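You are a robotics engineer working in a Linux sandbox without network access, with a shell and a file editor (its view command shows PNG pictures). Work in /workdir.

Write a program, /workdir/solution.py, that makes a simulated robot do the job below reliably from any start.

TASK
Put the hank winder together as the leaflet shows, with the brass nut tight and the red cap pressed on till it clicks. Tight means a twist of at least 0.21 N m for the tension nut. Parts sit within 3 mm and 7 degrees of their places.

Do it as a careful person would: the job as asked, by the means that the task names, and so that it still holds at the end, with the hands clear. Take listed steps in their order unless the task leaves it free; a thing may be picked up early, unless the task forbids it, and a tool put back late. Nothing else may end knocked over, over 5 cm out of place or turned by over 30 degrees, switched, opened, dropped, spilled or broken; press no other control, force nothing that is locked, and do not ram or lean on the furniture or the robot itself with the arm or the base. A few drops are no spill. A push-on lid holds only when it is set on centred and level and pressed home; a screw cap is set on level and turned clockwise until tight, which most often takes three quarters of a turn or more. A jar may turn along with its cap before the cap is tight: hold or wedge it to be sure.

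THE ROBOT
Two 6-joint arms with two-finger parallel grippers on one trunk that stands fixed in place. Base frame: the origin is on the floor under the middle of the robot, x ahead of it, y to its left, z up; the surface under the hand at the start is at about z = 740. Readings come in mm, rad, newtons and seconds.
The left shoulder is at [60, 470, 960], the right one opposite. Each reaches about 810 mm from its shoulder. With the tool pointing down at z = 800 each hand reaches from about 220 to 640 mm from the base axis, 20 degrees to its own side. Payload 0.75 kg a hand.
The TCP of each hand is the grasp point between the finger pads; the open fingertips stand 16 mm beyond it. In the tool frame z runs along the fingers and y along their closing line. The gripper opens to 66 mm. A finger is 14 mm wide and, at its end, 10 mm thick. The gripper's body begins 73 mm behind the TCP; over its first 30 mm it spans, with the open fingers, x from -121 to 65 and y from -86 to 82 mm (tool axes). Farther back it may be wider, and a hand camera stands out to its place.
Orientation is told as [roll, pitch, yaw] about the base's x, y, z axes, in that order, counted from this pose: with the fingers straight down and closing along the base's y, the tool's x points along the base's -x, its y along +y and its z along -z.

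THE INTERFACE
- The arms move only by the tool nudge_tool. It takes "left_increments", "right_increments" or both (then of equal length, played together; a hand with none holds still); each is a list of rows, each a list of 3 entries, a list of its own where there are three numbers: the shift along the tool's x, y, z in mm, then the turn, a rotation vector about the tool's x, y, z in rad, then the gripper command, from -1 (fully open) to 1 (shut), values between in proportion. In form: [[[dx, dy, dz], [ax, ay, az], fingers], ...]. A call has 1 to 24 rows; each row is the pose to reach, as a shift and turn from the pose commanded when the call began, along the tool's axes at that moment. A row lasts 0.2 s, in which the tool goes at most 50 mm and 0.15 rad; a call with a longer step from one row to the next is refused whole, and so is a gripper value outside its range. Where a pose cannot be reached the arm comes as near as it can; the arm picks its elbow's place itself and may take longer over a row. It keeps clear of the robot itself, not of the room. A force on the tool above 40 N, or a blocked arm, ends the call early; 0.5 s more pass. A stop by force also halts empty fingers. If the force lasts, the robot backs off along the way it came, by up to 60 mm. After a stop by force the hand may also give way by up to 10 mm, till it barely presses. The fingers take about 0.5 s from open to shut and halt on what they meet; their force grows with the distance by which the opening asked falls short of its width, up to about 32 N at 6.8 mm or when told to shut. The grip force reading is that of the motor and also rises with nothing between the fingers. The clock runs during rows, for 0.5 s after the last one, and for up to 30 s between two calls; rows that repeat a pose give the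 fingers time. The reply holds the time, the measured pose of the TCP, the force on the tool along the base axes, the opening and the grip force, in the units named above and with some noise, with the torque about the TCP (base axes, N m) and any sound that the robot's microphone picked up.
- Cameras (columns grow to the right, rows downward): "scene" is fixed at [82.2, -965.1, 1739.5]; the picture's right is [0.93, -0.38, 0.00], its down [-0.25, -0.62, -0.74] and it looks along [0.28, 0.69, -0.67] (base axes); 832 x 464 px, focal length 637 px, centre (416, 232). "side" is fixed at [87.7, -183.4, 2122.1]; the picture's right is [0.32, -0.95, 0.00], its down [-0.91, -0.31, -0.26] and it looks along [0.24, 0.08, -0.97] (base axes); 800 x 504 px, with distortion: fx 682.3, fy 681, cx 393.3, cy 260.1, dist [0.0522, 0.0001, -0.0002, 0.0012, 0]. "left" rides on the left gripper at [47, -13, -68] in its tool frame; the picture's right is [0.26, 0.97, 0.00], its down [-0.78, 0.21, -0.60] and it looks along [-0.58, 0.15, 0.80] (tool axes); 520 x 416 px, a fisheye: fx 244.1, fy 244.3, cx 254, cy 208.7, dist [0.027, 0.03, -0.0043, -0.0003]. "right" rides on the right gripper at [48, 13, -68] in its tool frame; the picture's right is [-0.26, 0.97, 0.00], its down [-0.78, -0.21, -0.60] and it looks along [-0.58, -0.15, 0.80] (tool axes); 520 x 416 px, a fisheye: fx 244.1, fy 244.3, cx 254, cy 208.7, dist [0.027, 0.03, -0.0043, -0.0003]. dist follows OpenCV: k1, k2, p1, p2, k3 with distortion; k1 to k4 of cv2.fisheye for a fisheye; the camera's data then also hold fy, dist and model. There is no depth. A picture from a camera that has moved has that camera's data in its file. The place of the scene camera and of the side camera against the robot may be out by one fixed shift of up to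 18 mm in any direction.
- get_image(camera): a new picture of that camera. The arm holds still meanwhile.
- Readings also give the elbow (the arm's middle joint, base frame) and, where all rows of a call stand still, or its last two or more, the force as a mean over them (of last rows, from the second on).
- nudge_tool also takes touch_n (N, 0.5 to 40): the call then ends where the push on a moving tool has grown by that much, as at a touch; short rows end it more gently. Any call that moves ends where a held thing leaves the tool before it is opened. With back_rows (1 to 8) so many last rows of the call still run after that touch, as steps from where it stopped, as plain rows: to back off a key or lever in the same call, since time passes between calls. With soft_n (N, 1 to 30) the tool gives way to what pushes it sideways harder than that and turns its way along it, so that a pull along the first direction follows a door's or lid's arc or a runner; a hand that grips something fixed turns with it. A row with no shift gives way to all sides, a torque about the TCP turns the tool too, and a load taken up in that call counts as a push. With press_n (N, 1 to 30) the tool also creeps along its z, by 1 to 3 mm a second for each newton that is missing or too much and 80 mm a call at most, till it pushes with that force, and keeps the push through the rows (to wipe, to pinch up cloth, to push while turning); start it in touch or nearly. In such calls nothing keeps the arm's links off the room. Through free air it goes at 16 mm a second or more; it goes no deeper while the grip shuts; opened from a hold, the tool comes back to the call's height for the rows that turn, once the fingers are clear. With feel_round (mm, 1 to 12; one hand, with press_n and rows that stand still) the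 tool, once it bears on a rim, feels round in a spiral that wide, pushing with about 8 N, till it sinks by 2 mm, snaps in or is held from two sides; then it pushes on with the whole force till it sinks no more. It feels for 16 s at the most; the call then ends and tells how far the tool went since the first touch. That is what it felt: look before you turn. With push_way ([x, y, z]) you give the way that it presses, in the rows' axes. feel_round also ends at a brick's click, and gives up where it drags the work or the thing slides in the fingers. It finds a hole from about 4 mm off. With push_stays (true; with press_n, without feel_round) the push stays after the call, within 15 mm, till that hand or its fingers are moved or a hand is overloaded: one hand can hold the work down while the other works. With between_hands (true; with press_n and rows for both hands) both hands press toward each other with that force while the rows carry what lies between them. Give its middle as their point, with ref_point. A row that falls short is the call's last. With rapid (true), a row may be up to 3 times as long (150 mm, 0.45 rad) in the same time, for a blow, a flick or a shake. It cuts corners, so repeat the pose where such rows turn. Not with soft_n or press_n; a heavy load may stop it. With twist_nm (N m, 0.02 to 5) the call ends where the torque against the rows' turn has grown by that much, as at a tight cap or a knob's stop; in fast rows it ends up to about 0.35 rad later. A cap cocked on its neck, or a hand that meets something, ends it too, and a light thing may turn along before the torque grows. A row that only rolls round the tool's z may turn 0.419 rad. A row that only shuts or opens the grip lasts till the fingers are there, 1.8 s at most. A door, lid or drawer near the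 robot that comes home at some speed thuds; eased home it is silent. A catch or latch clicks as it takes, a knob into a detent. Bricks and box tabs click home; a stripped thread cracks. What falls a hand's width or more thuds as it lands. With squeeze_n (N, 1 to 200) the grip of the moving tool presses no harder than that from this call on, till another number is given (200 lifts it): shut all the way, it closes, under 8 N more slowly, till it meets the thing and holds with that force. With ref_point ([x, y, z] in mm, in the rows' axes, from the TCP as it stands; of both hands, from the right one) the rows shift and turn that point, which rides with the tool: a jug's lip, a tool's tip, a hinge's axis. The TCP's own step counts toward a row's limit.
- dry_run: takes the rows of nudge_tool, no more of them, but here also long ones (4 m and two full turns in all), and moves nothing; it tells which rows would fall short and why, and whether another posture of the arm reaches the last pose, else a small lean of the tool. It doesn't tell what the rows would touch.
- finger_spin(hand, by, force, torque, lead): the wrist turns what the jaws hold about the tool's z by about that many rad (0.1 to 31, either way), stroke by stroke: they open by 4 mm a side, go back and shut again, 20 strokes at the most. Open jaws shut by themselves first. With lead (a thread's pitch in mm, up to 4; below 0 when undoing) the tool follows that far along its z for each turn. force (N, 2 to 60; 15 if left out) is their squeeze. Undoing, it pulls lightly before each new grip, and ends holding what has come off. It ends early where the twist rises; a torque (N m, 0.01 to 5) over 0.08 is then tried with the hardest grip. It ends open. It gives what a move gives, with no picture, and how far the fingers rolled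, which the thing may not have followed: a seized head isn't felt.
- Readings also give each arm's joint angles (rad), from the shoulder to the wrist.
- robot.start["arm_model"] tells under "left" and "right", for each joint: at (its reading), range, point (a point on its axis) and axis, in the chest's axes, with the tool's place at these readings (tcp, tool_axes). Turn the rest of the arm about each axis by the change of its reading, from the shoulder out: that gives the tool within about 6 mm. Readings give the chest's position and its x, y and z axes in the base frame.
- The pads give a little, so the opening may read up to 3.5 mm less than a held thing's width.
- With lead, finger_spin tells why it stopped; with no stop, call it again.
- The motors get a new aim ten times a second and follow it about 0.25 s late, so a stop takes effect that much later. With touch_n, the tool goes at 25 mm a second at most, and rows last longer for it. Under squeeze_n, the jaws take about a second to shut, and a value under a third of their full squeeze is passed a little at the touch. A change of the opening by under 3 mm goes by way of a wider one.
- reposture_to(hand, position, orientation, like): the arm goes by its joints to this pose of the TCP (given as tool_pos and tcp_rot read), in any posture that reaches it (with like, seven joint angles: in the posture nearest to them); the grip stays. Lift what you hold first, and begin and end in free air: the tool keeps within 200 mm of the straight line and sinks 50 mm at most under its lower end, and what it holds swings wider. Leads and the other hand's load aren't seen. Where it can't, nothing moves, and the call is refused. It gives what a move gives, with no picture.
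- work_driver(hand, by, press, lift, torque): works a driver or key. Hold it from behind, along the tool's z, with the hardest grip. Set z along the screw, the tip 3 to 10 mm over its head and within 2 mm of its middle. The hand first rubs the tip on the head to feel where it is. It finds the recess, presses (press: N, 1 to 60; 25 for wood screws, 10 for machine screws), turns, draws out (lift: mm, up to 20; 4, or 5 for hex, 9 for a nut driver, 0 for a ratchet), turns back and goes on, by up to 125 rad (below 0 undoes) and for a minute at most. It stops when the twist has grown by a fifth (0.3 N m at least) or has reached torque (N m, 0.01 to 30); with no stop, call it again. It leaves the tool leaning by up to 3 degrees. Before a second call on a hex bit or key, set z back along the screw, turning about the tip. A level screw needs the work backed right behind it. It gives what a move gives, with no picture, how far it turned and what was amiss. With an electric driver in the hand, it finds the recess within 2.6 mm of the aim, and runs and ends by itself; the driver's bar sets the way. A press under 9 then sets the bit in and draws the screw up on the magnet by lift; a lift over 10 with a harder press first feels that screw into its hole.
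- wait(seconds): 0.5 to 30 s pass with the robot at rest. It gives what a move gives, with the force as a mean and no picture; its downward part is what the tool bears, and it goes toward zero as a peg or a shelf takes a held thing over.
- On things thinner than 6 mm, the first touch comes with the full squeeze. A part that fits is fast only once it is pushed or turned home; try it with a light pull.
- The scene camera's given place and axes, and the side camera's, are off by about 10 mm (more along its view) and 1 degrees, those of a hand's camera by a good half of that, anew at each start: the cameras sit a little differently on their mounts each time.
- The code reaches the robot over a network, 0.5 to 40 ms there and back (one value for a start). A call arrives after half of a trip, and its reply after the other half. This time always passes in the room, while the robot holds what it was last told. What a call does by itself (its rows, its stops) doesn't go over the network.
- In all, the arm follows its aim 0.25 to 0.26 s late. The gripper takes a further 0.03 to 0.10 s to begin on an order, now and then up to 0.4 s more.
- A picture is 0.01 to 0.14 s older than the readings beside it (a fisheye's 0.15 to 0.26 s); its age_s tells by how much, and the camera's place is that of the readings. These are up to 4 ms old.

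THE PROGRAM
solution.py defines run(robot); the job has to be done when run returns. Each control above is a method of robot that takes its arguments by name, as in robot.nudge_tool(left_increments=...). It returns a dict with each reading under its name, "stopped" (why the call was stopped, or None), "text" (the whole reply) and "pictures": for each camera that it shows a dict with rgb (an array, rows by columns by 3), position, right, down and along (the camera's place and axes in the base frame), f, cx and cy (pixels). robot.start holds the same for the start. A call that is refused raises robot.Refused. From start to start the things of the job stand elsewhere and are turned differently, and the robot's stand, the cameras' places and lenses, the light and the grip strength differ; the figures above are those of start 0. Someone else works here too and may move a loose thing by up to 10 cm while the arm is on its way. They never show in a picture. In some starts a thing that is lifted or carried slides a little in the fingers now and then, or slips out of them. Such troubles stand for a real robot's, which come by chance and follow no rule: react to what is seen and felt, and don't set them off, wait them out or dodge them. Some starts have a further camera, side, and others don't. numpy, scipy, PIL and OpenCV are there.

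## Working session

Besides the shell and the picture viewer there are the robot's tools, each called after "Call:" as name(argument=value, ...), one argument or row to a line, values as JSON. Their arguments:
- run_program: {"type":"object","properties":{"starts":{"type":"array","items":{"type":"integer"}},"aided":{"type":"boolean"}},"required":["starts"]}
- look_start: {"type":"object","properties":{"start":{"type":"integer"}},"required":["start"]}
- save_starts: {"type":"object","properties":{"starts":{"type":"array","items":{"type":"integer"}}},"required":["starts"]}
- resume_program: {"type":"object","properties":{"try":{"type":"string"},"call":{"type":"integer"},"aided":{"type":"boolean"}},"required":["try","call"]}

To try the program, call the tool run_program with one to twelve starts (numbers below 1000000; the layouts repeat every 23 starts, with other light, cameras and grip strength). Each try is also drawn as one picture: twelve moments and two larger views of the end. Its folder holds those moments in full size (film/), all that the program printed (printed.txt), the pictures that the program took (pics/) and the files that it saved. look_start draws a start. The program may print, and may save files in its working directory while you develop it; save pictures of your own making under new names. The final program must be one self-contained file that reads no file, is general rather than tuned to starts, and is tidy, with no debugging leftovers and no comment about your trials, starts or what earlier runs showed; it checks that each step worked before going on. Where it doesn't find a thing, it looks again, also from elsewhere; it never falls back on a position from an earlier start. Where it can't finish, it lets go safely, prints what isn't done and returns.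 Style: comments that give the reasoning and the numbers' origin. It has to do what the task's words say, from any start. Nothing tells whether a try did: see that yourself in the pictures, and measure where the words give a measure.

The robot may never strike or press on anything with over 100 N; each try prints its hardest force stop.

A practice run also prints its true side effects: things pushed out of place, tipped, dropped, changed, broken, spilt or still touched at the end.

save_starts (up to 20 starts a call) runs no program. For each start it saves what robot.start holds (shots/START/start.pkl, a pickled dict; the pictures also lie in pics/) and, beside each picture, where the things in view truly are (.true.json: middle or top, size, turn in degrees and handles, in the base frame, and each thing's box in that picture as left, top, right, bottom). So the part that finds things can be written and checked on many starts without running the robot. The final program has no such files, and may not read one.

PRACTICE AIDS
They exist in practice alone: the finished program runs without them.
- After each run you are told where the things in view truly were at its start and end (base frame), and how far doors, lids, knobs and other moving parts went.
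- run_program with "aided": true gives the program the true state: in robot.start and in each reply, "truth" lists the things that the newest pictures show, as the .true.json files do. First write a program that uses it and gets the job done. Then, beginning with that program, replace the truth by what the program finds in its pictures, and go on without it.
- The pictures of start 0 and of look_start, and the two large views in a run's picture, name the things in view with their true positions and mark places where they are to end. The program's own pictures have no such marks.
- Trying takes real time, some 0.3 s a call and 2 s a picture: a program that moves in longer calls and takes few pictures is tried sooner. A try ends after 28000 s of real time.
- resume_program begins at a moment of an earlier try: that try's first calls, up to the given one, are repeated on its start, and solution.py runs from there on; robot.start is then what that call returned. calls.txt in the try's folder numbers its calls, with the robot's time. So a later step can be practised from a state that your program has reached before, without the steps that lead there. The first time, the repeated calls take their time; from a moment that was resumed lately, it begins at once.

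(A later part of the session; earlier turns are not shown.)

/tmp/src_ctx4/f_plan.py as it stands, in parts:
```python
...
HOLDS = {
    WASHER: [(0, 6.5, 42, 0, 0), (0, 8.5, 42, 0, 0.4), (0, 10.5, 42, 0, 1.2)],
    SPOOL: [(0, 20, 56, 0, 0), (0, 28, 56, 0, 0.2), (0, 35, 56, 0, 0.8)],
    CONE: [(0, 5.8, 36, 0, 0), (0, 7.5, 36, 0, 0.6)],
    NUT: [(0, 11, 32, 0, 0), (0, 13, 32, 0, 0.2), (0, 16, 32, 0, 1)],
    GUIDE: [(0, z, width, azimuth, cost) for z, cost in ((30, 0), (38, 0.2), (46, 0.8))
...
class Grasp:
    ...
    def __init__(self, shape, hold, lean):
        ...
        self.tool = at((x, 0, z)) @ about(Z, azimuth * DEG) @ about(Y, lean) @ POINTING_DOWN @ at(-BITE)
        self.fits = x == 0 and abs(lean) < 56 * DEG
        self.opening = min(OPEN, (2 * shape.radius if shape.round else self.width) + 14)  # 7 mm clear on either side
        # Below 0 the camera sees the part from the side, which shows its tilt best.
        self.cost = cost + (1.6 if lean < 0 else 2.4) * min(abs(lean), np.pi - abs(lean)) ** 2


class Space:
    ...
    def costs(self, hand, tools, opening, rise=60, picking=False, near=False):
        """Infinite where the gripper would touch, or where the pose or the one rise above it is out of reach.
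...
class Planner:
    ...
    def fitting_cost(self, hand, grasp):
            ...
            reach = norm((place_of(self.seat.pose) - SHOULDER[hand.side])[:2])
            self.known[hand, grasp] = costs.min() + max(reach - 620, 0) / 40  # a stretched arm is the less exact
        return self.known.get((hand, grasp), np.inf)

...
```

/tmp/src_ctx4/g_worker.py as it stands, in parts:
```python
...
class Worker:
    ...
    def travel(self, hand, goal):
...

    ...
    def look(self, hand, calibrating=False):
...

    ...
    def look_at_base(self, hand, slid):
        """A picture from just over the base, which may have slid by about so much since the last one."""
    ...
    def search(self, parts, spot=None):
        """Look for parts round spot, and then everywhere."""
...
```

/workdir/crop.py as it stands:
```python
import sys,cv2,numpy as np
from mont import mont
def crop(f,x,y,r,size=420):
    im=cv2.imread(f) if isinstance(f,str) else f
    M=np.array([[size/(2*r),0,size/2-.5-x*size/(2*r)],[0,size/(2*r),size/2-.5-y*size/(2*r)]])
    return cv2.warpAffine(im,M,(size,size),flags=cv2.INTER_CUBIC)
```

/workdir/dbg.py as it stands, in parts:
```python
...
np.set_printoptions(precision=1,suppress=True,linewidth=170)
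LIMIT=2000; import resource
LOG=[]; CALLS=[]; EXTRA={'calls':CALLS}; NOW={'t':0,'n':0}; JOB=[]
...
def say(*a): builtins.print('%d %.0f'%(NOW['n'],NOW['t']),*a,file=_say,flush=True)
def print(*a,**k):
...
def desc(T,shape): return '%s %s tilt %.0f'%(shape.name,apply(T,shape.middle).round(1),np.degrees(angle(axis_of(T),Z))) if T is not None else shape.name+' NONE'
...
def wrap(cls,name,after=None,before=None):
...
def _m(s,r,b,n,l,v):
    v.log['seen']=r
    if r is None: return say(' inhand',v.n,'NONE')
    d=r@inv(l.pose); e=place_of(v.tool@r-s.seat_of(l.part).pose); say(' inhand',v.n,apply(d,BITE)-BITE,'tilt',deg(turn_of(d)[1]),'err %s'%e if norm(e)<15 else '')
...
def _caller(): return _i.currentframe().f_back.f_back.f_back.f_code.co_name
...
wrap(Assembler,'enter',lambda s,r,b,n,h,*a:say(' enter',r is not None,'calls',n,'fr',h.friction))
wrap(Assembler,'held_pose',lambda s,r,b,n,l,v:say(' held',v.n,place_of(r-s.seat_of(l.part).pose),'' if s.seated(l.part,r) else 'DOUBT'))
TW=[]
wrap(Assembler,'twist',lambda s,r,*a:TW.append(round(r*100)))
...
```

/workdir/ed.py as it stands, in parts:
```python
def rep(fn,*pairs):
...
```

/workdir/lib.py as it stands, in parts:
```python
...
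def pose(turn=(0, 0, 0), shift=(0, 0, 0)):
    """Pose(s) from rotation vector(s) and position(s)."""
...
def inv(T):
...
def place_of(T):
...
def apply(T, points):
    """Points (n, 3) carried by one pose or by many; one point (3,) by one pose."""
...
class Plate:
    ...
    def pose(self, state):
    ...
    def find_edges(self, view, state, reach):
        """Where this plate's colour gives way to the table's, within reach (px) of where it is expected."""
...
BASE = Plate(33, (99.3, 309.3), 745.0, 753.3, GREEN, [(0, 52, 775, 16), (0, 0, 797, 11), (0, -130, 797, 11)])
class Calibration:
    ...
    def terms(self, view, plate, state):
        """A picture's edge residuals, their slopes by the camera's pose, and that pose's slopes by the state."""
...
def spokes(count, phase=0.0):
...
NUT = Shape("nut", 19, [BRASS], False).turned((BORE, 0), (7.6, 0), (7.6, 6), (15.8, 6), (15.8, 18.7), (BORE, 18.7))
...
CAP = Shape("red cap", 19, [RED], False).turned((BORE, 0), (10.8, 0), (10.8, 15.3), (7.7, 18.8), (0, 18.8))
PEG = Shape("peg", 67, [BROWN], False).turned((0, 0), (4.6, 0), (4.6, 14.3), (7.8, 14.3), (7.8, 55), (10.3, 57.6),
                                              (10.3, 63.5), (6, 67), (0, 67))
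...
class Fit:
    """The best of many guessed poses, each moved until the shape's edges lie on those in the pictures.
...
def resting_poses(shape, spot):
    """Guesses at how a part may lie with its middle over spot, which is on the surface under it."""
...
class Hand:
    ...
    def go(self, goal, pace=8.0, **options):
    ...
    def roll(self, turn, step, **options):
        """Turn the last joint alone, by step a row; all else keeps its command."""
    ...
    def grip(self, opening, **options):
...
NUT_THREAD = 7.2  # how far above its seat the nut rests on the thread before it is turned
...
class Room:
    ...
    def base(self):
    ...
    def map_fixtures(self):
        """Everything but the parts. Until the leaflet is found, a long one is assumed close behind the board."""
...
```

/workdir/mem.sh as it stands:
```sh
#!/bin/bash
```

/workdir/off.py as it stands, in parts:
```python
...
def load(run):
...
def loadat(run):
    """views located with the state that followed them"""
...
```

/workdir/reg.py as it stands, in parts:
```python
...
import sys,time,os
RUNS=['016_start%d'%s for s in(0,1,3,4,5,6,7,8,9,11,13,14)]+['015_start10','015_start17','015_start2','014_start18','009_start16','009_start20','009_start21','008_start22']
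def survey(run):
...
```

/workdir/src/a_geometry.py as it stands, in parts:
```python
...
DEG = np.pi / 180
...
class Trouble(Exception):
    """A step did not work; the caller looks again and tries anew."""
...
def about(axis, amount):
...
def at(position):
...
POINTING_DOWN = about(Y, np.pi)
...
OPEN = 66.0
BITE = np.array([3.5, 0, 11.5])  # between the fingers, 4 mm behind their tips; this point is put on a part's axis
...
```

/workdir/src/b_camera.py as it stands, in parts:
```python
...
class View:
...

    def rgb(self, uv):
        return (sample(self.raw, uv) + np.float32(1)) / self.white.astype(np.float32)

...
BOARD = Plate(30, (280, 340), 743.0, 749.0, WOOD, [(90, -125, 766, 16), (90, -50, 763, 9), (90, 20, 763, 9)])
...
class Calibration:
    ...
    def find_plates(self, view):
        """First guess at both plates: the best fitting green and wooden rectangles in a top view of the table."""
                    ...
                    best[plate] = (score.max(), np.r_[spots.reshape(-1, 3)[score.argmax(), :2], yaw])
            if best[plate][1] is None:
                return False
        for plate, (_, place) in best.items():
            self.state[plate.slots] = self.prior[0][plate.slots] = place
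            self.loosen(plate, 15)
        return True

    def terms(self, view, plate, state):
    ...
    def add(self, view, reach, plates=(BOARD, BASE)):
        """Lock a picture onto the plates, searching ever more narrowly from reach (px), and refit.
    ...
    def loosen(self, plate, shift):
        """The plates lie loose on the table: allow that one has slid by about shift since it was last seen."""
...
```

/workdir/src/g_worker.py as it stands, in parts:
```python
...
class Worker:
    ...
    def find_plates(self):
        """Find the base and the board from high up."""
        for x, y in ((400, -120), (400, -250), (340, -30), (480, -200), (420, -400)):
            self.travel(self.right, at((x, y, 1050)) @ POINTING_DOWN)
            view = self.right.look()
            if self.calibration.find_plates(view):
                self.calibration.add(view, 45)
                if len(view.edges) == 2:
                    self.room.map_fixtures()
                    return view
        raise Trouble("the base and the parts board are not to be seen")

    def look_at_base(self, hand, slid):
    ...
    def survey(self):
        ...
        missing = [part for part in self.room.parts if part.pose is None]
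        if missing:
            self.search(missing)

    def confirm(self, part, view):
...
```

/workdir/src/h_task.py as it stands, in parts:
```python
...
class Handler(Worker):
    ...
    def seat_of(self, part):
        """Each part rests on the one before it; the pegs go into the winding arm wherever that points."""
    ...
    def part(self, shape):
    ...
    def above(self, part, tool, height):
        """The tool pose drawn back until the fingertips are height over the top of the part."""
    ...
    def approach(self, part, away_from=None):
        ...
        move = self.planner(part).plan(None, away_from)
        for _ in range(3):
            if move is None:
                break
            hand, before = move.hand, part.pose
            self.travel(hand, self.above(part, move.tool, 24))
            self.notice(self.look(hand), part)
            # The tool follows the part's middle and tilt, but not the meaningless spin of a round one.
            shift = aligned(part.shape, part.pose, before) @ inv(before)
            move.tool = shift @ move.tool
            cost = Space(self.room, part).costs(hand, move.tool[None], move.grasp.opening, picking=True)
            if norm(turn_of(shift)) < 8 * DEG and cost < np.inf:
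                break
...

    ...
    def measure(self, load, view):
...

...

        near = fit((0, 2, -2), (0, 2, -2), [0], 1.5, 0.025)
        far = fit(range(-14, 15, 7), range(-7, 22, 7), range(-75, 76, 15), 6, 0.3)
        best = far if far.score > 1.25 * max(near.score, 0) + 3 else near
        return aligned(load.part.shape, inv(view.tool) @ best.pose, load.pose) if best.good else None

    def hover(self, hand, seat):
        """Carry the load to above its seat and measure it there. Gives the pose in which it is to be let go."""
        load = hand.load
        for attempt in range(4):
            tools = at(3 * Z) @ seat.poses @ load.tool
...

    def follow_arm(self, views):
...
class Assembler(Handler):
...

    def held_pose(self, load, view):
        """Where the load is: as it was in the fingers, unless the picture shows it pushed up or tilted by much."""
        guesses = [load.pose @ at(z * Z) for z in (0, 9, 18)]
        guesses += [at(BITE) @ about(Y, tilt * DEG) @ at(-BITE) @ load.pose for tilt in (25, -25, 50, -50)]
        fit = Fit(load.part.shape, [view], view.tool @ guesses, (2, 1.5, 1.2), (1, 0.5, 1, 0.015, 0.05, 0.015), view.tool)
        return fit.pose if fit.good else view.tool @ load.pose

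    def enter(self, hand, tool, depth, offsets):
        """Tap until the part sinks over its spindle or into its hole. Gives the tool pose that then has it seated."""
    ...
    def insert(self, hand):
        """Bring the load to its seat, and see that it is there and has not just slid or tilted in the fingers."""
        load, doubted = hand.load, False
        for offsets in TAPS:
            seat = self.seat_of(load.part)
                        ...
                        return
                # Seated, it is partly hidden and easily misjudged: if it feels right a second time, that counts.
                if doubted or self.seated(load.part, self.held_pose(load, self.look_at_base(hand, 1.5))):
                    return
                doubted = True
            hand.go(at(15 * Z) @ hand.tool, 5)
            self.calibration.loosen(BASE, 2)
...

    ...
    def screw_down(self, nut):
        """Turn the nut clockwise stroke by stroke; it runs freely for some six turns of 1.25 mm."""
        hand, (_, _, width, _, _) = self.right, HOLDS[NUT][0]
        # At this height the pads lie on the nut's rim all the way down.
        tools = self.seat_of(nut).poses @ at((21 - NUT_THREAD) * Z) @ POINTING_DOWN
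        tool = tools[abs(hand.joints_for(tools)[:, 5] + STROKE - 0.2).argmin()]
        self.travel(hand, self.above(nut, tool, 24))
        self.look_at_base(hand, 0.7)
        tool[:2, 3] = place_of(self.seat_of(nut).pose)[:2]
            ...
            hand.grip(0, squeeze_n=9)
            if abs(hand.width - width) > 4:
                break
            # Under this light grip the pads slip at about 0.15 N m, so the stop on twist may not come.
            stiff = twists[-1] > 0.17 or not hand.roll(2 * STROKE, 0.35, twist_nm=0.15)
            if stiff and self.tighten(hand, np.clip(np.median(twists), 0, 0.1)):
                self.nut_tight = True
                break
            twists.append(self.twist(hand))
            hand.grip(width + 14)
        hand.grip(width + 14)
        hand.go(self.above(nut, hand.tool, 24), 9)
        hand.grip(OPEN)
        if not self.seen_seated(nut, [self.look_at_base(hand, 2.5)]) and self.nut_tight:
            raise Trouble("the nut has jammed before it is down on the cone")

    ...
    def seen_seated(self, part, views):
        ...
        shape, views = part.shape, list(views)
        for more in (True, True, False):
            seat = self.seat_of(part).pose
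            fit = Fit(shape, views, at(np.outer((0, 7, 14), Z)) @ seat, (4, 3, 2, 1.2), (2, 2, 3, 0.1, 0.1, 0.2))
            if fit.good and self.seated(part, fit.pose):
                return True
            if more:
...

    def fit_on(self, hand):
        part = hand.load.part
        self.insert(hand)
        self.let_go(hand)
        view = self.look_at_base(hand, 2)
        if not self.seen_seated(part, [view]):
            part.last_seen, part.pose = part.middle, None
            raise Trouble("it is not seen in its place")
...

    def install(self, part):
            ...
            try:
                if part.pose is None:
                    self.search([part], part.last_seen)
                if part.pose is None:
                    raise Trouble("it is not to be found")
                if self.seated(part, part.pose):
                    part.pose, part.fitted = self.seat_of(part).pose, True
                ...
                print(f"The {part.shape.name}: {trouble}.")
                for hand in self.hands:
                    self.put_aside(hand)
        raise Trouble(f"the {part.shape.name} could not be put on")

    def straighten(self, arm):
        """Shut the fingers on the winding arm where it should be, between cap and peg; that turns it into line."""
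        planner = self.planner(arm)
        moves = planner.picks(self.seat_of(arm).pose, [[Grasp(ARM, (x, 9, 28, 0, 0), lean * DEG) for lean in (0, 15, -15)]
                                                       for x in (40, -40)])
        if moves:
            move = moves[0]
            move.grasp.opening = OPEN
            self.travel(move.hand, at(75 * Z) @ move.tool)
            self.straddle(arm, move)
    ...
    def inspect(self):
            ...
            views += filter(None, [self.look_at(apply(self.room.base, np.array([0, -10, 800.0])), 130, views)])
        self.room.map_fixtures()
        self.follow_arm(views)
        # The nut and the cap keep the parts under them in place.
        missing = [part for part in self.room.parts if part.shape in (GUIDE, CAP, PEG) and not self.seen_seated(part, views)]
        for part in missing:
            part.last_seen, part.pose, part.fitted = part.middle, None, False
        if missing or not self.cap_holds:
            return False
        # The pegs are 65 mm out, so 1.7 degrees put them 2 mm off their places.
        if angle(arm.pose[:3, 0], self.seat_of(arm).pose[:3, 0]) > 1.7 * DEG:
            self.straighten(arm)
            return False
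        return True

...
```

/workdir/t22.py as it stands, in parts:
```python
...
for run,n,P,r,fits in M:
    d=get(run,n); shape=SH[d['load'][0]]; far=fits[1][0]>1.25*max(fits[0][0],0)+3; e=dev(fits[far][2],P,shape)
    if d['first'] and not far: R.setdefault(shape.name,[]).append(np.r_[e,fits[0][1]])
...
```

View /workdir/v/m.png

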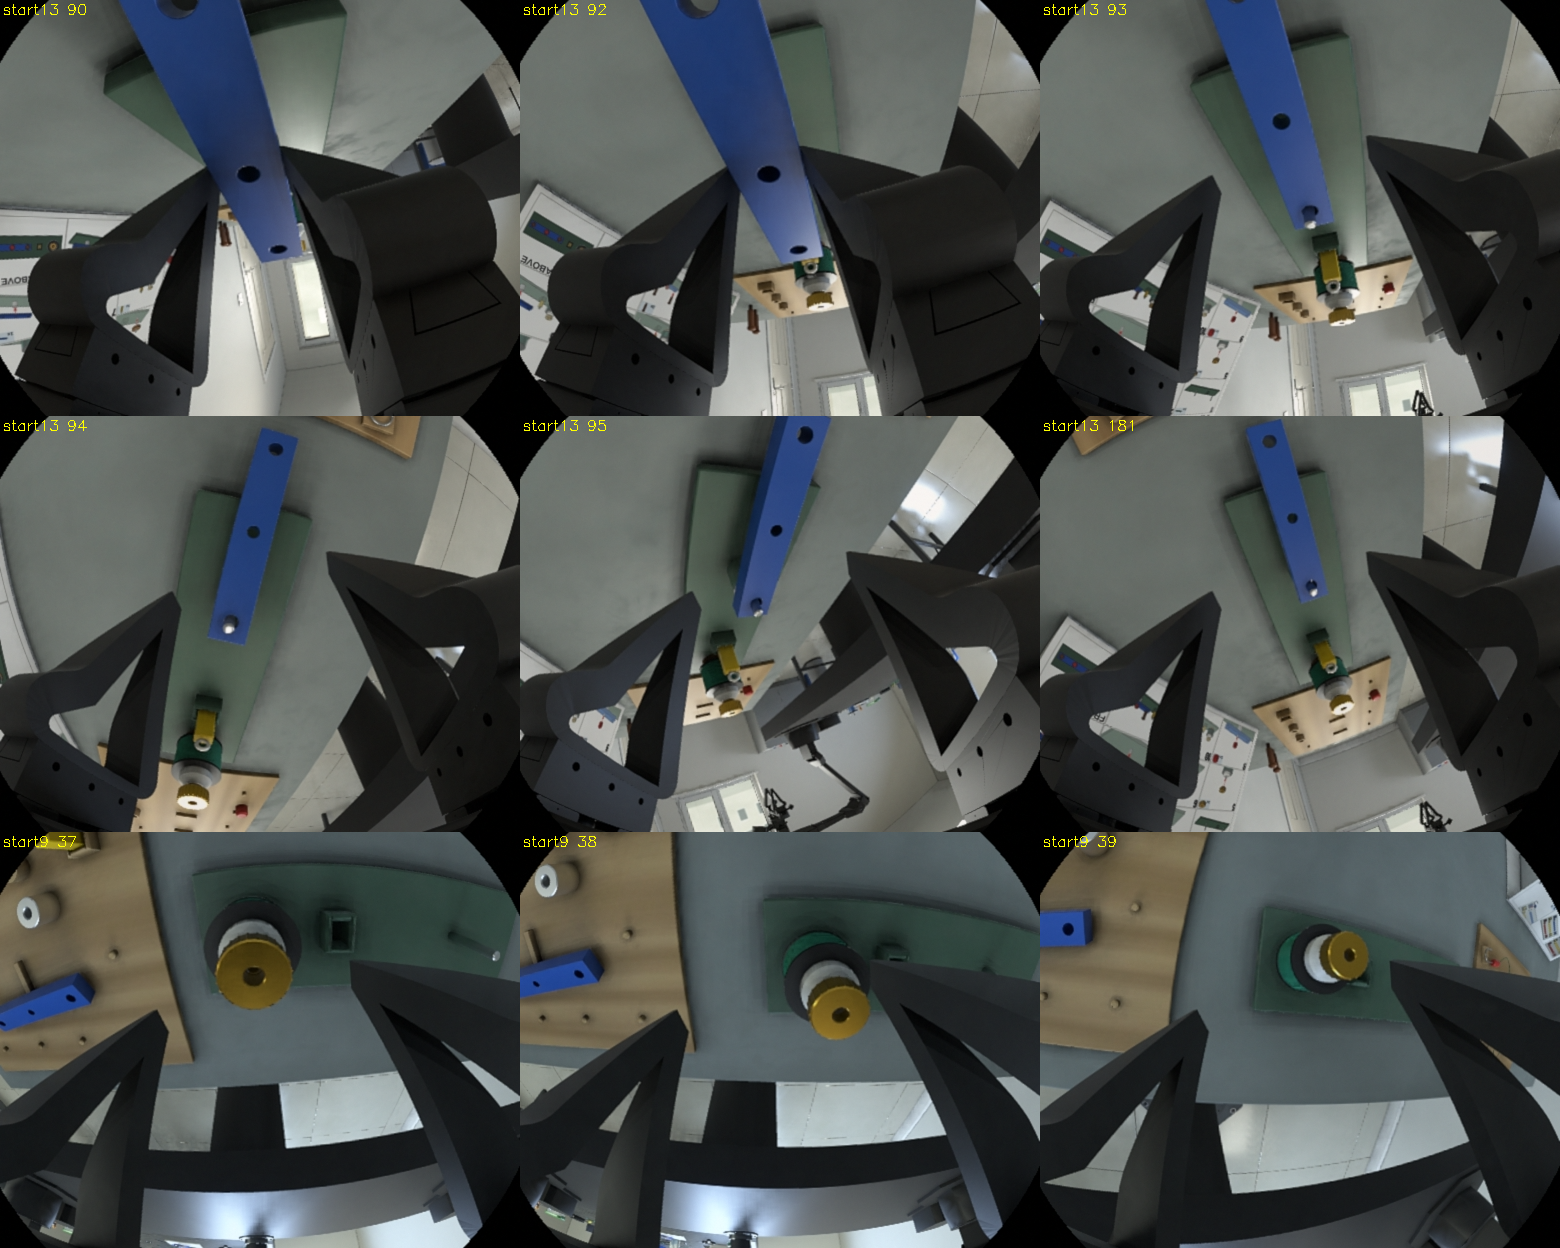

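```bash
cd /workdir; sed -i 's/far=fits\[1\]\[0\]>1.25\*max(fits\[0\]\[0\],0)+3;/far=int(fits[1][0]>1.25*max(fits[0][0],0)+3);/' t22.py; python t22.py
```

```text
15_17 61 line guide F lean 90 [-0. -1.  5.  1.]  near 19 0.57 far 20 0.62
15_17 64 line guide F lean -135 [ 2.  0.  5. -1.]  near 11 0.59 far 11 0.61
15_2 63 winding arm F lean -0 [-1. -0.  5. -0.]  near 56 0.78 far 56 0.78
16_0 76 peg c lean -55 [-0.  1.  3. -0.] NONE near -0 0.34 far 3 0.27
16_11 27 spool F lean -45 [ 4. -0.  5. -1.]  near 63 0.68 far 63 0.68
16_13 90 winding arm c lean -45 [ -0.  -0.  -1. -30.]  near -0 0.26 far 51 0.74
16_13 184 winding arm c lean -0 [-1. -0. -1. 28.]  near 9 0.29 far 42 0.72
16_13 194 winding arm c lean 5 [  0.  -0.   1. -29.]  near 23 0.41 far 62 0.70
16_4 49 line guide F lean -55 [-3.  0.  4. -1.]  near 20 0.72 far 20 0.72
16_5 57 line guide F lean -15 [-12.  -0.   5.   1.]  near 9 0.30 far 17 0.69
16_6 56 bush F lean -40 [ 8. -0. 12. -4.]  near 4 0.31 far 17 0.52
16_8 38 cone F lean -0 [ 1.  0. -5. -0.]  near 23 0.53 far 23 0.55
cork washer 17 [-0.85  0.09  0.89 -0.59  0.63] [0.95 0.53 1.06 0.55 0.08]
spool 24 [-0.32  0.26 -0.02 -0.08  0.65] [1.36 0.4  1.62 1.19 0.03]
peg 31 [-0.58  0.06 -0.33 -0.15  0.57] [1.37 0.56 1.25 0.55 0.06]
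cone 22 [-0.35  0.18 -0.12 -0.76  0.57] [0.98 0.34 1.59 0.66 0.05]
nut 21 [ 0.03  0.19 -0.5   0.17  0.69] [1.59 0.39 1.08 0.7  0.08]
line guide 32 [-0.71 -0.01  0.92  0.29  0.66] [1.69 0.29 1.8  0.64 0.06]
bush 15 [-1.41  0.04  0.36 -0.66  0.5 ] [1.44 0.3  1.3  0.37 0.05]
winding arm 20 [-0.94  0.32  1.31 -0.11  0.71] [1.09 0.41 1.55 0.63 0.07]
red cap 14 [-0.    0.17 -1.28  0.16  0.7 ] [0.83 0.35 0.82 0.36 0.06]
```

View /workdir/v/m.png

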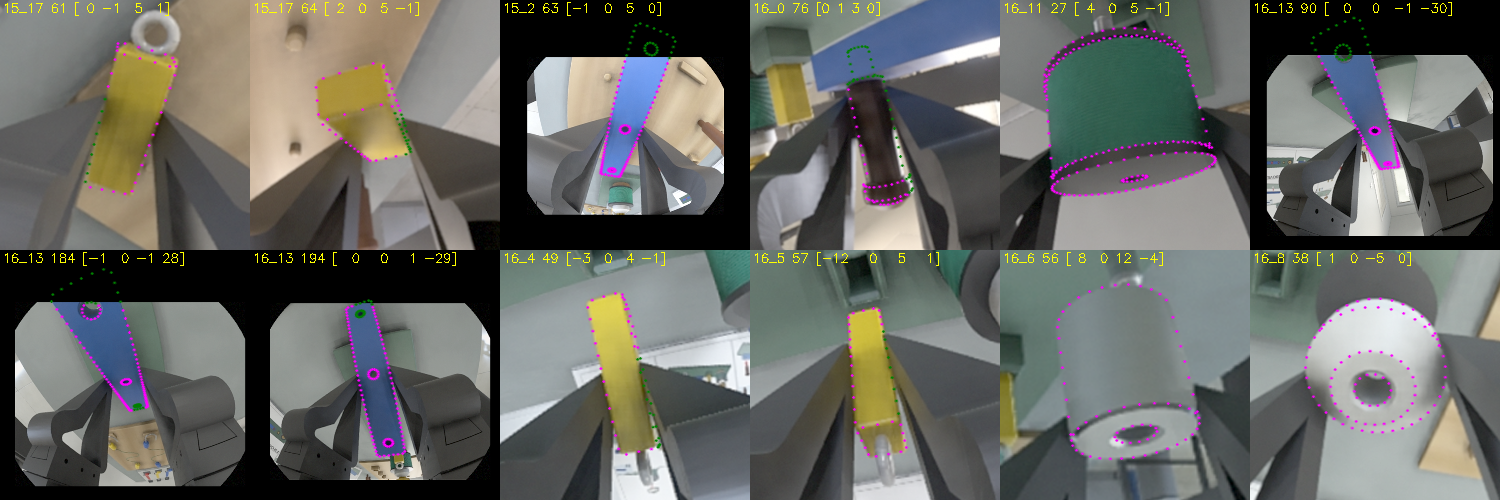

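```bash
cd /workdir; sed -i "s/,'009_start16','009_start20','009_start21','008_start22'\]/,'008_start22','old_start12','old_start19']/" reg.py; (OMP_NUM_THREADS=1 python reg.py > v/reg_new.txt 2>&1 &); cat > t23.py <<'E'
from off import *
import glob
for run in ['016_start%d'%s for s in(0,1,5,9,13,14)]:
    V,cal,hs=loadat(run); o=[]
    for n,v in enumerate(V[:100]):
        if n<19: continue
        cal.state=v.after; T=BASE.pose(v.after); p=apply(inv(T),place_of(v.tool))
        if abs(p[0])>45 or abs(p[1])>160 or p[2]>930: continue
        e=BASE.find_edges(v,v.after,3)
        if e is None: o.append(f'{n}:-'); continue
        v.edges={BASE:e}; ok=abs(cal.terms(v,BASE,v.after)[0])<.6; end=abs(e[0][:,1])>154
        o.append(f"{n}{v.load[0][:3] if v.load else ''}:{(ok&~end).sum()}/{(ok&end).sum()}")
    print(run,*o)
E
OMP_NUM_THREADS=1 python t23.py; grep -h "lower insert 3" runs/016*/say.txt | sed 's/.*to \[//; s/\].*//' | awk '{print int($3+10.5)-10}' | sort -n | uniq -c | tr '\n' ';'
```

```text
016_start0 20cor:24/14 21cor:25/14 22cor:18/3 23:34/12 28spo:10/13 29spo:4/6 30spo:9/13 31spo:3/5 33spo:5/8 34:- 36con:54/16 37con:42/16 38:62/16 40nut:22/5 41nut:23/5 42:20/5 43:66/7 44:65/24 46lin:59/21 47lin:53/17 48:71/21 49:57/4 54bus:53/16 55bus:38/13 56:60/14 61win:55/2 62win:49/5 63:93/9 65red:62/7 66:65/8 68peg:34/4 75peg:18/5 76peg:0/0 77:15/5 78:77/8 79:79/12 84:56/2
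016_start1 23cor:70/6 24cor:64/24 25cor:35/6 26:61/14 31spo:47/17 32spo:40/16 33:69/18 38con:51/7 39con:42/6 40:56/9 42nut:65/0 43nut:45/0 44:68/15 45:54/8 46:60/20 48lin:34/8 49lin:23/8 50lin:34/9 51lin:35/9 52lin:34/12 53:36/8 58bus:58/19 59bus:39/15 60:67/16 65win:17/0 66win:50/0 67:83/5 69red:37/8 70red:14/0 71red:33/8 72red:14/2 73:31/6 75peg:38/7 76peg:31/7 77:52/8 82peg:41/7 83peg:33/7 84:50/7 85:88/13 86:51/5
016_start5 20cor:24/12 21cor:20/2 22:30/5 24spo:23/8 25spo:24/0 26:22/2 31con:53/5 32con:40/5 33:54/6 38nut:53/4 39nut:68/5 40nut:62/5 41:82/8 42:30/2 43:96/14 47nut:19/0 48nut:17/0 49:41/7 50:64/8 51:63/20 52:66/24 53:87/21 54:66/10 55:45/3 57lin:62/17 58lin:42/9 59:43/22 61bus:44/0 62bus:36/8 63:66/3 74win:18/0 75win:18/0 76win:18/0 77win:19/0 78win:32/0 79:56/0 86red:5/0 92red:44/8 93:64/8
016_start9 21cor:63/20 22cor:19/7 23:35/14 25spo:46/0 26spo:25/13 27:48/10 29con:43/6 30con:40/8 31con:34/11 32:58/10 34nut:66/19 35nut:66/27 36:86/29 37:47/3 38:44/0 39:70/0 40:19/0 41:37/0 42:42/0 43:67/0 44:24/0 45:36/0 46:44/0 47:70/0 48:22/0
016_start13 19:81/2 20:41/0 40cor:38/7 41cor:24/5 42:35/11 47spo:54/6 48spo:34/5 49:46/8 51con:28/8 52con:33/8 53:37/8 55nut:59/7 56nut:53/7 57:67/7 58:64/9 59:49/5 61lin:36/11 62lin:40/7 63lin:33/10 64lin:38/8 65:35/7 72bus:44/0 73bus:40/0 74bus:48/0 75bus:38/0 76bus:43/0 77bus:44/0 78bus:41/0 79bus:43/0 80bus:12/9 81:32/4 83win:0/0 87win:0/0 88win:0/0 89win:0/0 90win:23/0 91win:12/0 92win:16/0 93:52/0 94:55/0 95:41/0 96:69/0 97:62/0
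016_start14 20cor:44/9 21cor:29/14 22:55/12 24spo:38/9 25spo:25/12 26spo:39/8 27:48/11 29con:31/8 30con:32/11 31:63/13 33nut:35/6 34nut:32/6 35:36/6 36:48/11 37:55/14 42lin:33/0 43lin:26/0 44:55/2 49bus:61/18 50bus:43/15 51:64/16 56win:15/0 57win:49/0 58:87/4 66red:60/4 67red:76/4 68red:63/1 69:79/10 74peg:60/3 75peg:44/1 76:82/6 81peg:41/14 82peg:33/12 83:61/19 84:90/13 85:75/4
      1 -2;      7 -1;     38 0;     42 1;     10 2;      7 3;      1 4;      2 6;      1 7;      2 8;      1 10;      1 15;      1 39;      1 53;      1 54;      1 61;
```

```bash
cd /workdir; python - <<'E'
from ed import rep
rep('src/b_camera.py',
'''    def rgb(self, uv):
''','''    def fixes(self, plate):
        """Whether it has locked on a side and on an end of the plate; the sides alone leave its place along them open."""
        ends = abs(self.edges[plate][0][:, 1]) > plate.half[1] - 1 if plate in self.edges else np.zeros(0, bool)
        return min(ends.sum(), (~ends).sum()) >= 4

    def rgb(self, uv):
''',
'''            self.state[plate.slots] = self.prior[0][plate.slots] = place
            self.loosen(plate, 15)
        return True
''','''            self.state[plate.slots] = self.prior[0][plate.slots] = place
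            self.loosen(plate, 15)
''',
'''            if best[plate][1] is None:
                return False
''','''            if best[plate][1] is None:
                return
''')
rep('src/g_worker.py',
'''        """Find the base and the board from high up."""
        for x, y in ((400, -120), (400, -250), (340, -30), (480, -200), (420, -400)):
            self.travel(self.right, at((x, y, 1050)) @ POINTING_DOWN)
            view = self.right.look()
            if self.calibration.find_plates(view):
                self.calibration.add(view, 45)
                if len(view.edges) == 2:
                    self.room.map_fixtures()
                    return view
        raise Trouble("the base and the parts board are not to be seen")
''','''        """Find the base and the board from high up: once they are known, first near where they were."""
        calibration, known = self.calibration, bool(self.calibration.views)
        for attempt, (x, y) in enumerate(((400, -120), (400, -250), (340, -30), (480, -200), (420, -400), (400, -120))):
            self.travel(self.right, at((x, y, 1050)) @ POINTING_DOWN)
            view, before = self.right.look(), (calibration.state.copy(), calibration.information)
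            if known and attempt < 2:
                calibration.loosen(BASE, 15)
                calibration.loosen(BOARD, 3)
            else:
                calibration.find_plates(view)
            calibration.add(view, 45)
            if view.fixes(BASE) and (known or view.fixes(BOARD)):
                self.room.map_fixtures()
                return view
            calibration.state, calibration.information = before
        raise Trouble("the base and the parts board are not to be seen")
''',
'''        self.room.map_fixtures()
        return view

    def look_at(self''','''        self.room.map_fixtures()
        return view

    def check_base(self, hand):
        """A picture after the hand has worked on the base. If that leaves the base's place open, it is found anew."""
        view = self.look_at_base(hand, 2.5)
        if not view.fixes(BASE):
            self.find_plates()
            view.locate()
        return view

    def look_at(self''')
rep('src/f_plan.py',
'''        self.fits = x == 0 and abs(lean) < 56 * DEG
''','''        self.lean, self.fits = lean, x == 0 and abs(lean) < 56 * DEG
''',
'''        # Below 0 the camera sees the part from the side, which shows its tilt best.
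        self.cost = cost + (1.6 if lean < 0 else 2.4) * min(abs(lean), np.pi - abs(lean)) ** 2
''','''        self.cost = cost + 1.8 * min(abs(lean), np.pi - abs(lean)) ** 2
''',
'''            self.known[hand, grasp] = costs.min() + max(reach - 620, 0) / 40  # a stretched arm is the less exact
''','''            # A stretched arm is the less exact, and a leaning camera sees little of the base and of the part's tilt:
            # beyond about 25 degrees a relay is the better way.
            self.known[hand, grasp] = costs.min() + max(reach - 620, 0) / 40 + min(10 * grasp.lean ** 2, 5)
''')
rep('src/h_task.py',
'''        near = fit((0, 2, -2), (0, 2, -2), [0], 1.5, 0.025)
        far = fit(range(-14, 15, 7), range(-7, 22, 7), range(-75, 76, 15), 6, 0.3)
        best = far if far.score > 1.25 * max(near.score, 0) + 3 else near
''','''        best = fit((0, 2, -2), (0, 2, -2), [0], 1.5, 0.025)
        if best.quality < 0.6:
            far = fit(range(-14, 15, 7), range(-7, 22, 7), range(-75, 76, 15), 6, 0.3)
            best = far if far.score > 1.25 * max(best.score, 0) + 3 else best
''',
'''    def held_pose(self, load, view):
        """Where the load is: as it was in the fingers, unless the picture shows it pushed up or tilted by much."""
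        guesses = [load.pose @ at(z * Z) for z in (0, 9, 18)]
        guesses += [at(BITE) @ about(Y, tilt * DEG) @ at(-BITE) @ load.pose for tilt in (25, -25, 50, -50)]
        fit = Fit(load.part.shape, [view], view.tool @ guesses, (2, 1.5, 1.2), (1, 0.5, 1, 0.015, 0.05, 0.015), view.tool)
        return fit.pose if fit.good else view.tool @ load.pose

''','',
'''        load, doubted = hand.load, False
''','''        load = hand.load
''',
'''                # Seated, it is partly hidden and easily misjudged: if it feels right a second time, that counts.
                if doubted or self.seated(load.part, self.held_pose(load, self.look_at_base(hand, 1.5))):
                    return
                doubted = True
''','''                seen = self.measure(load, self.look_at_base(hand, 1.5))
                load.pose = load.pose if seen is None else seen
                if self.seated(load.part, hand.tool @ load.pose):
                    return
''',
'''        # At this height the pads lie on the nut's rim all the way down.
        tools = self.seat_of(nut).poses @ at((21 - NUT_THREAD) * Z) @ POINTING_DOWN
''','''        # At this height the fingertips stay 6 mm clear of the cone, and the nut's rim is on the broad part of the pads.
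        tools = self.seat_of(nut).poses @ at((17.5 - NUT_THREAD) * Z) @ POINTING_DOWN
''',
'''            if abs(hand.width - width) > 4:
                break
            # Under this light grip the pads slip at about 0.15 N m, so the stop on twist may not come.
            stiff = twists[-1] > 0.17 or not hand.roll(2 * STROKE, 0.35, twist_nm=0.15)
            if stiff and self.tighten(hand, np.clip(np.median(twists), 0, 0.1)):
                self.nut_tight = True
                break
            twists.append(self.twist(hand))
            hand.grip(width + 14)
        hand.grip(width + 14)
        hand.go(self.above(nut, hand.tool, 24), 9)
        hand.grip(OPEN)
        if not self.seen_seated(nut, [self.look_at_base(hand, 2.5)]) and self.nut_tight:
''','''            # Under this light grip the pads slip at about 0.15 N m, so the stop on twist may not come.
            stiff = gripped() and (twists[-1] > 0.17 or not hand.roll(2 * STROKE, 0.35, twist_nm=0.15))
            self.nut_tight = stiff and gripped() and self.tighten(hand, np.clip(np.median(twists), 0, 0.1))
            if self.nut_tight or not gripped():
                break
            twists.append(self.twist(hand))
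            hand.grip(width + 14)
        hand.grip(min(hand.width, width) + 14)
        hand.go(self.above(nut, hand.tool, 24), 9)
        hand.grip(OPEN)
        if not self.seen_seated(nut, [self.check_base(hand)]) and self.nut_tight:
''',
'''        hand, (_, _, width, _, _) = self.right, HOLDS[NUT][0]
''','''        hand, (_, _, width, _, _) = self.right, HOLDS[NUT][0]

        def gripped():
            return abs(hand.width - width) < 4

''',
'''        for more in (True, True, False):
            seat = self.seat_of(part).pose
''','''        for more in (True, True, False):
            if shape is PEG:
                self.follow_arm(views)
            seat = self.seat_of(part).pose
''',
'''    def fit_on(self, hand):
''','''    def search_winder(self, part):
        """A part that is nowhere on the table may have come to rest on its spindle or beside it."""
        seat, views = self.seat_of(part), []
        for _ in range(3):
            views += filter(None, [self.look_at(place_of(seat.pose) + seat.depth * Z, 120, views)])
        guesses = [at(np.outer(np.arange(0, seat.depth + 8, 7), Z)) @ seat.pose]
        guesses += [resting_poses(part.shape, place_of(seat.pose) + offset) for offset in 18 * spokes(5)]
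        fit = Fit(part.shape, views, np.concatenate(guesses))
        if fit.good and fit.quality > 0.42:
            part.pose, part.views = fit.pose, views

    def locate(self, part):
        for _ in range(2):
            if part.pose is None:
                self.search([part], part.last_seen)
            if part.pose is None:
                self.search_winder(part)
        return part.pose is not None

    def fit_on(self, hand):
''',
'''        view = self.look_at_base(hand, 2)
        if not self.seen_seated(part, [view]):
''','''        view = self.check_base(hand)
        if not self.seen_seated(part, [view]):
''',
'''                if part.pose is None:
                    self.search([part], part.last_seen)
                if part.pose is None:
                    raise Trouble("it is not to be found")
                if self.seated''','''                if not self.locate(part):
                    break
                if self.seated''',
'''                for hand in self.hands:
                    self.put_aside(hand)
        raise Trouble(f"the {part.shape.name} could not be put on")
''','''                for hand in self.hands:
                    self.put_aside(hand)
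                self.find_plates()
        raise Trouble(f"the {part.shape.name} could not be {'found' if part.pose is None else 'put on'}")

    def make_fast(self):
        """Tighten the nut and press the cap home, once they are on; a push on the winding arm can lever the cap off again."""
        for _ in range(3):
            if self.part(NUT).fitted and not self.nut_tight:
                self.screw_down(self.part(NUT))
            if self.part(CAP).fitted and not self.cap_holds:
                self.press_with_fingertips(self.part(CAP))
''',
'''        if missing or not self.cap_holds:
            return False
''','''        if missing:
            return False
''',
'''                for _ in range(3):
                    if part.shape is NUT and not self.nut_tight:
                        self.screw_down(part)
                    if part.shape is CAP and not self.cap_holds:
                        self.press_with_fingertips(part)
                if part.shape is NUT and not self.nut_tight or part.shape is CAP and not self.cap_holds:
                    raise Trouble(f"the {part.shape.name} does not come fast")
            if self.inspect():
                return
        raise Trouble("the last check of the winder keeps failing")
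''','''                    self.make_fast()
            if self.inspect():
                break
            self.make_fast()
        else:
            raise Trouble("the last check of the winder keeps failing")
        if not self.nut_tight or not self.cap_holds:
            raise Trouble("the cap has not clicked" if self.nut_tight else "the nut has not come tight")
''')
rep('dbg.py',"""wrap(Assembler,'held_pose',lambda s,r,b,n,l,v:say(' held',v.n,place_of(r-s.seat_of(l.part).pose),'' if s.seated(l.part,r) else 'DOUBT'))
""","""wrap(Assembler,'seated',lambda s,r,b,n,p,T:_caller()=='insert' and say(' held',len(LOG)-1,place_of(T-s.seat_of(p).pose),'' if r else 'DOUBT'))
wrap(Assembler,'search_winder',lambda s,r,b,n,p:say('on winder',len(LOG),desc(p.pose,p.shape)))
wrap(Assembler,'press_with_fingertips',lambda s,*a:say('FINGERTIPS',s.cap_holds))
""","    v.log['seen']=r\n","    v.log['seen']=r; v.log['by']=_caller()\n","LIMIT=2000","LIMIT=2600")
E
python build.py dbg.py; cat v/reg_new.txt; grep -n "STRETCHED" src/a_geometry.py
```

```text
016_start0 []
016_start1 []
016_start3 []
016_start4 []
016_start5 []
016_start6 []
121:STRETCHED = 0.82  # below this elbow angle the joints' friction alone reads as up to 40 N along the arm
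```

```bash
cd /workdir && cat v/reg_new.txt | tail -50; ps aux | grep -E "python|mem.sh" | grep -v grep | head; wc -l src/* solution.py; ls runs | tail -15
```

```text
016_start0 []
016_start1 []
016_start3 []
016_start4 []
016_start5 []
016_start6 []
016_start7 []
016_start8 []
agent     4790  0.0  0.1   5392  4192 ?        S    14:07   0:00 /bin/bash ./mem.sh
   177 src/a_geometry.py
   322 src/b_camera.py
   312 src/c_parts.py
   219 src/d_hand.py
   262 src/e_room.py
   198 src/f_plan.py
   177 src/g_worker.py
   473 src/h_task.py
  2228 solution.py
  4368 total
016_start1
016_start11
016_start13
016_start14
016_start3
016_start4
016_start5
016_start6
016_start7
016_start8
016_start9
old_start12
old_start19
old_start2
old_start9
```

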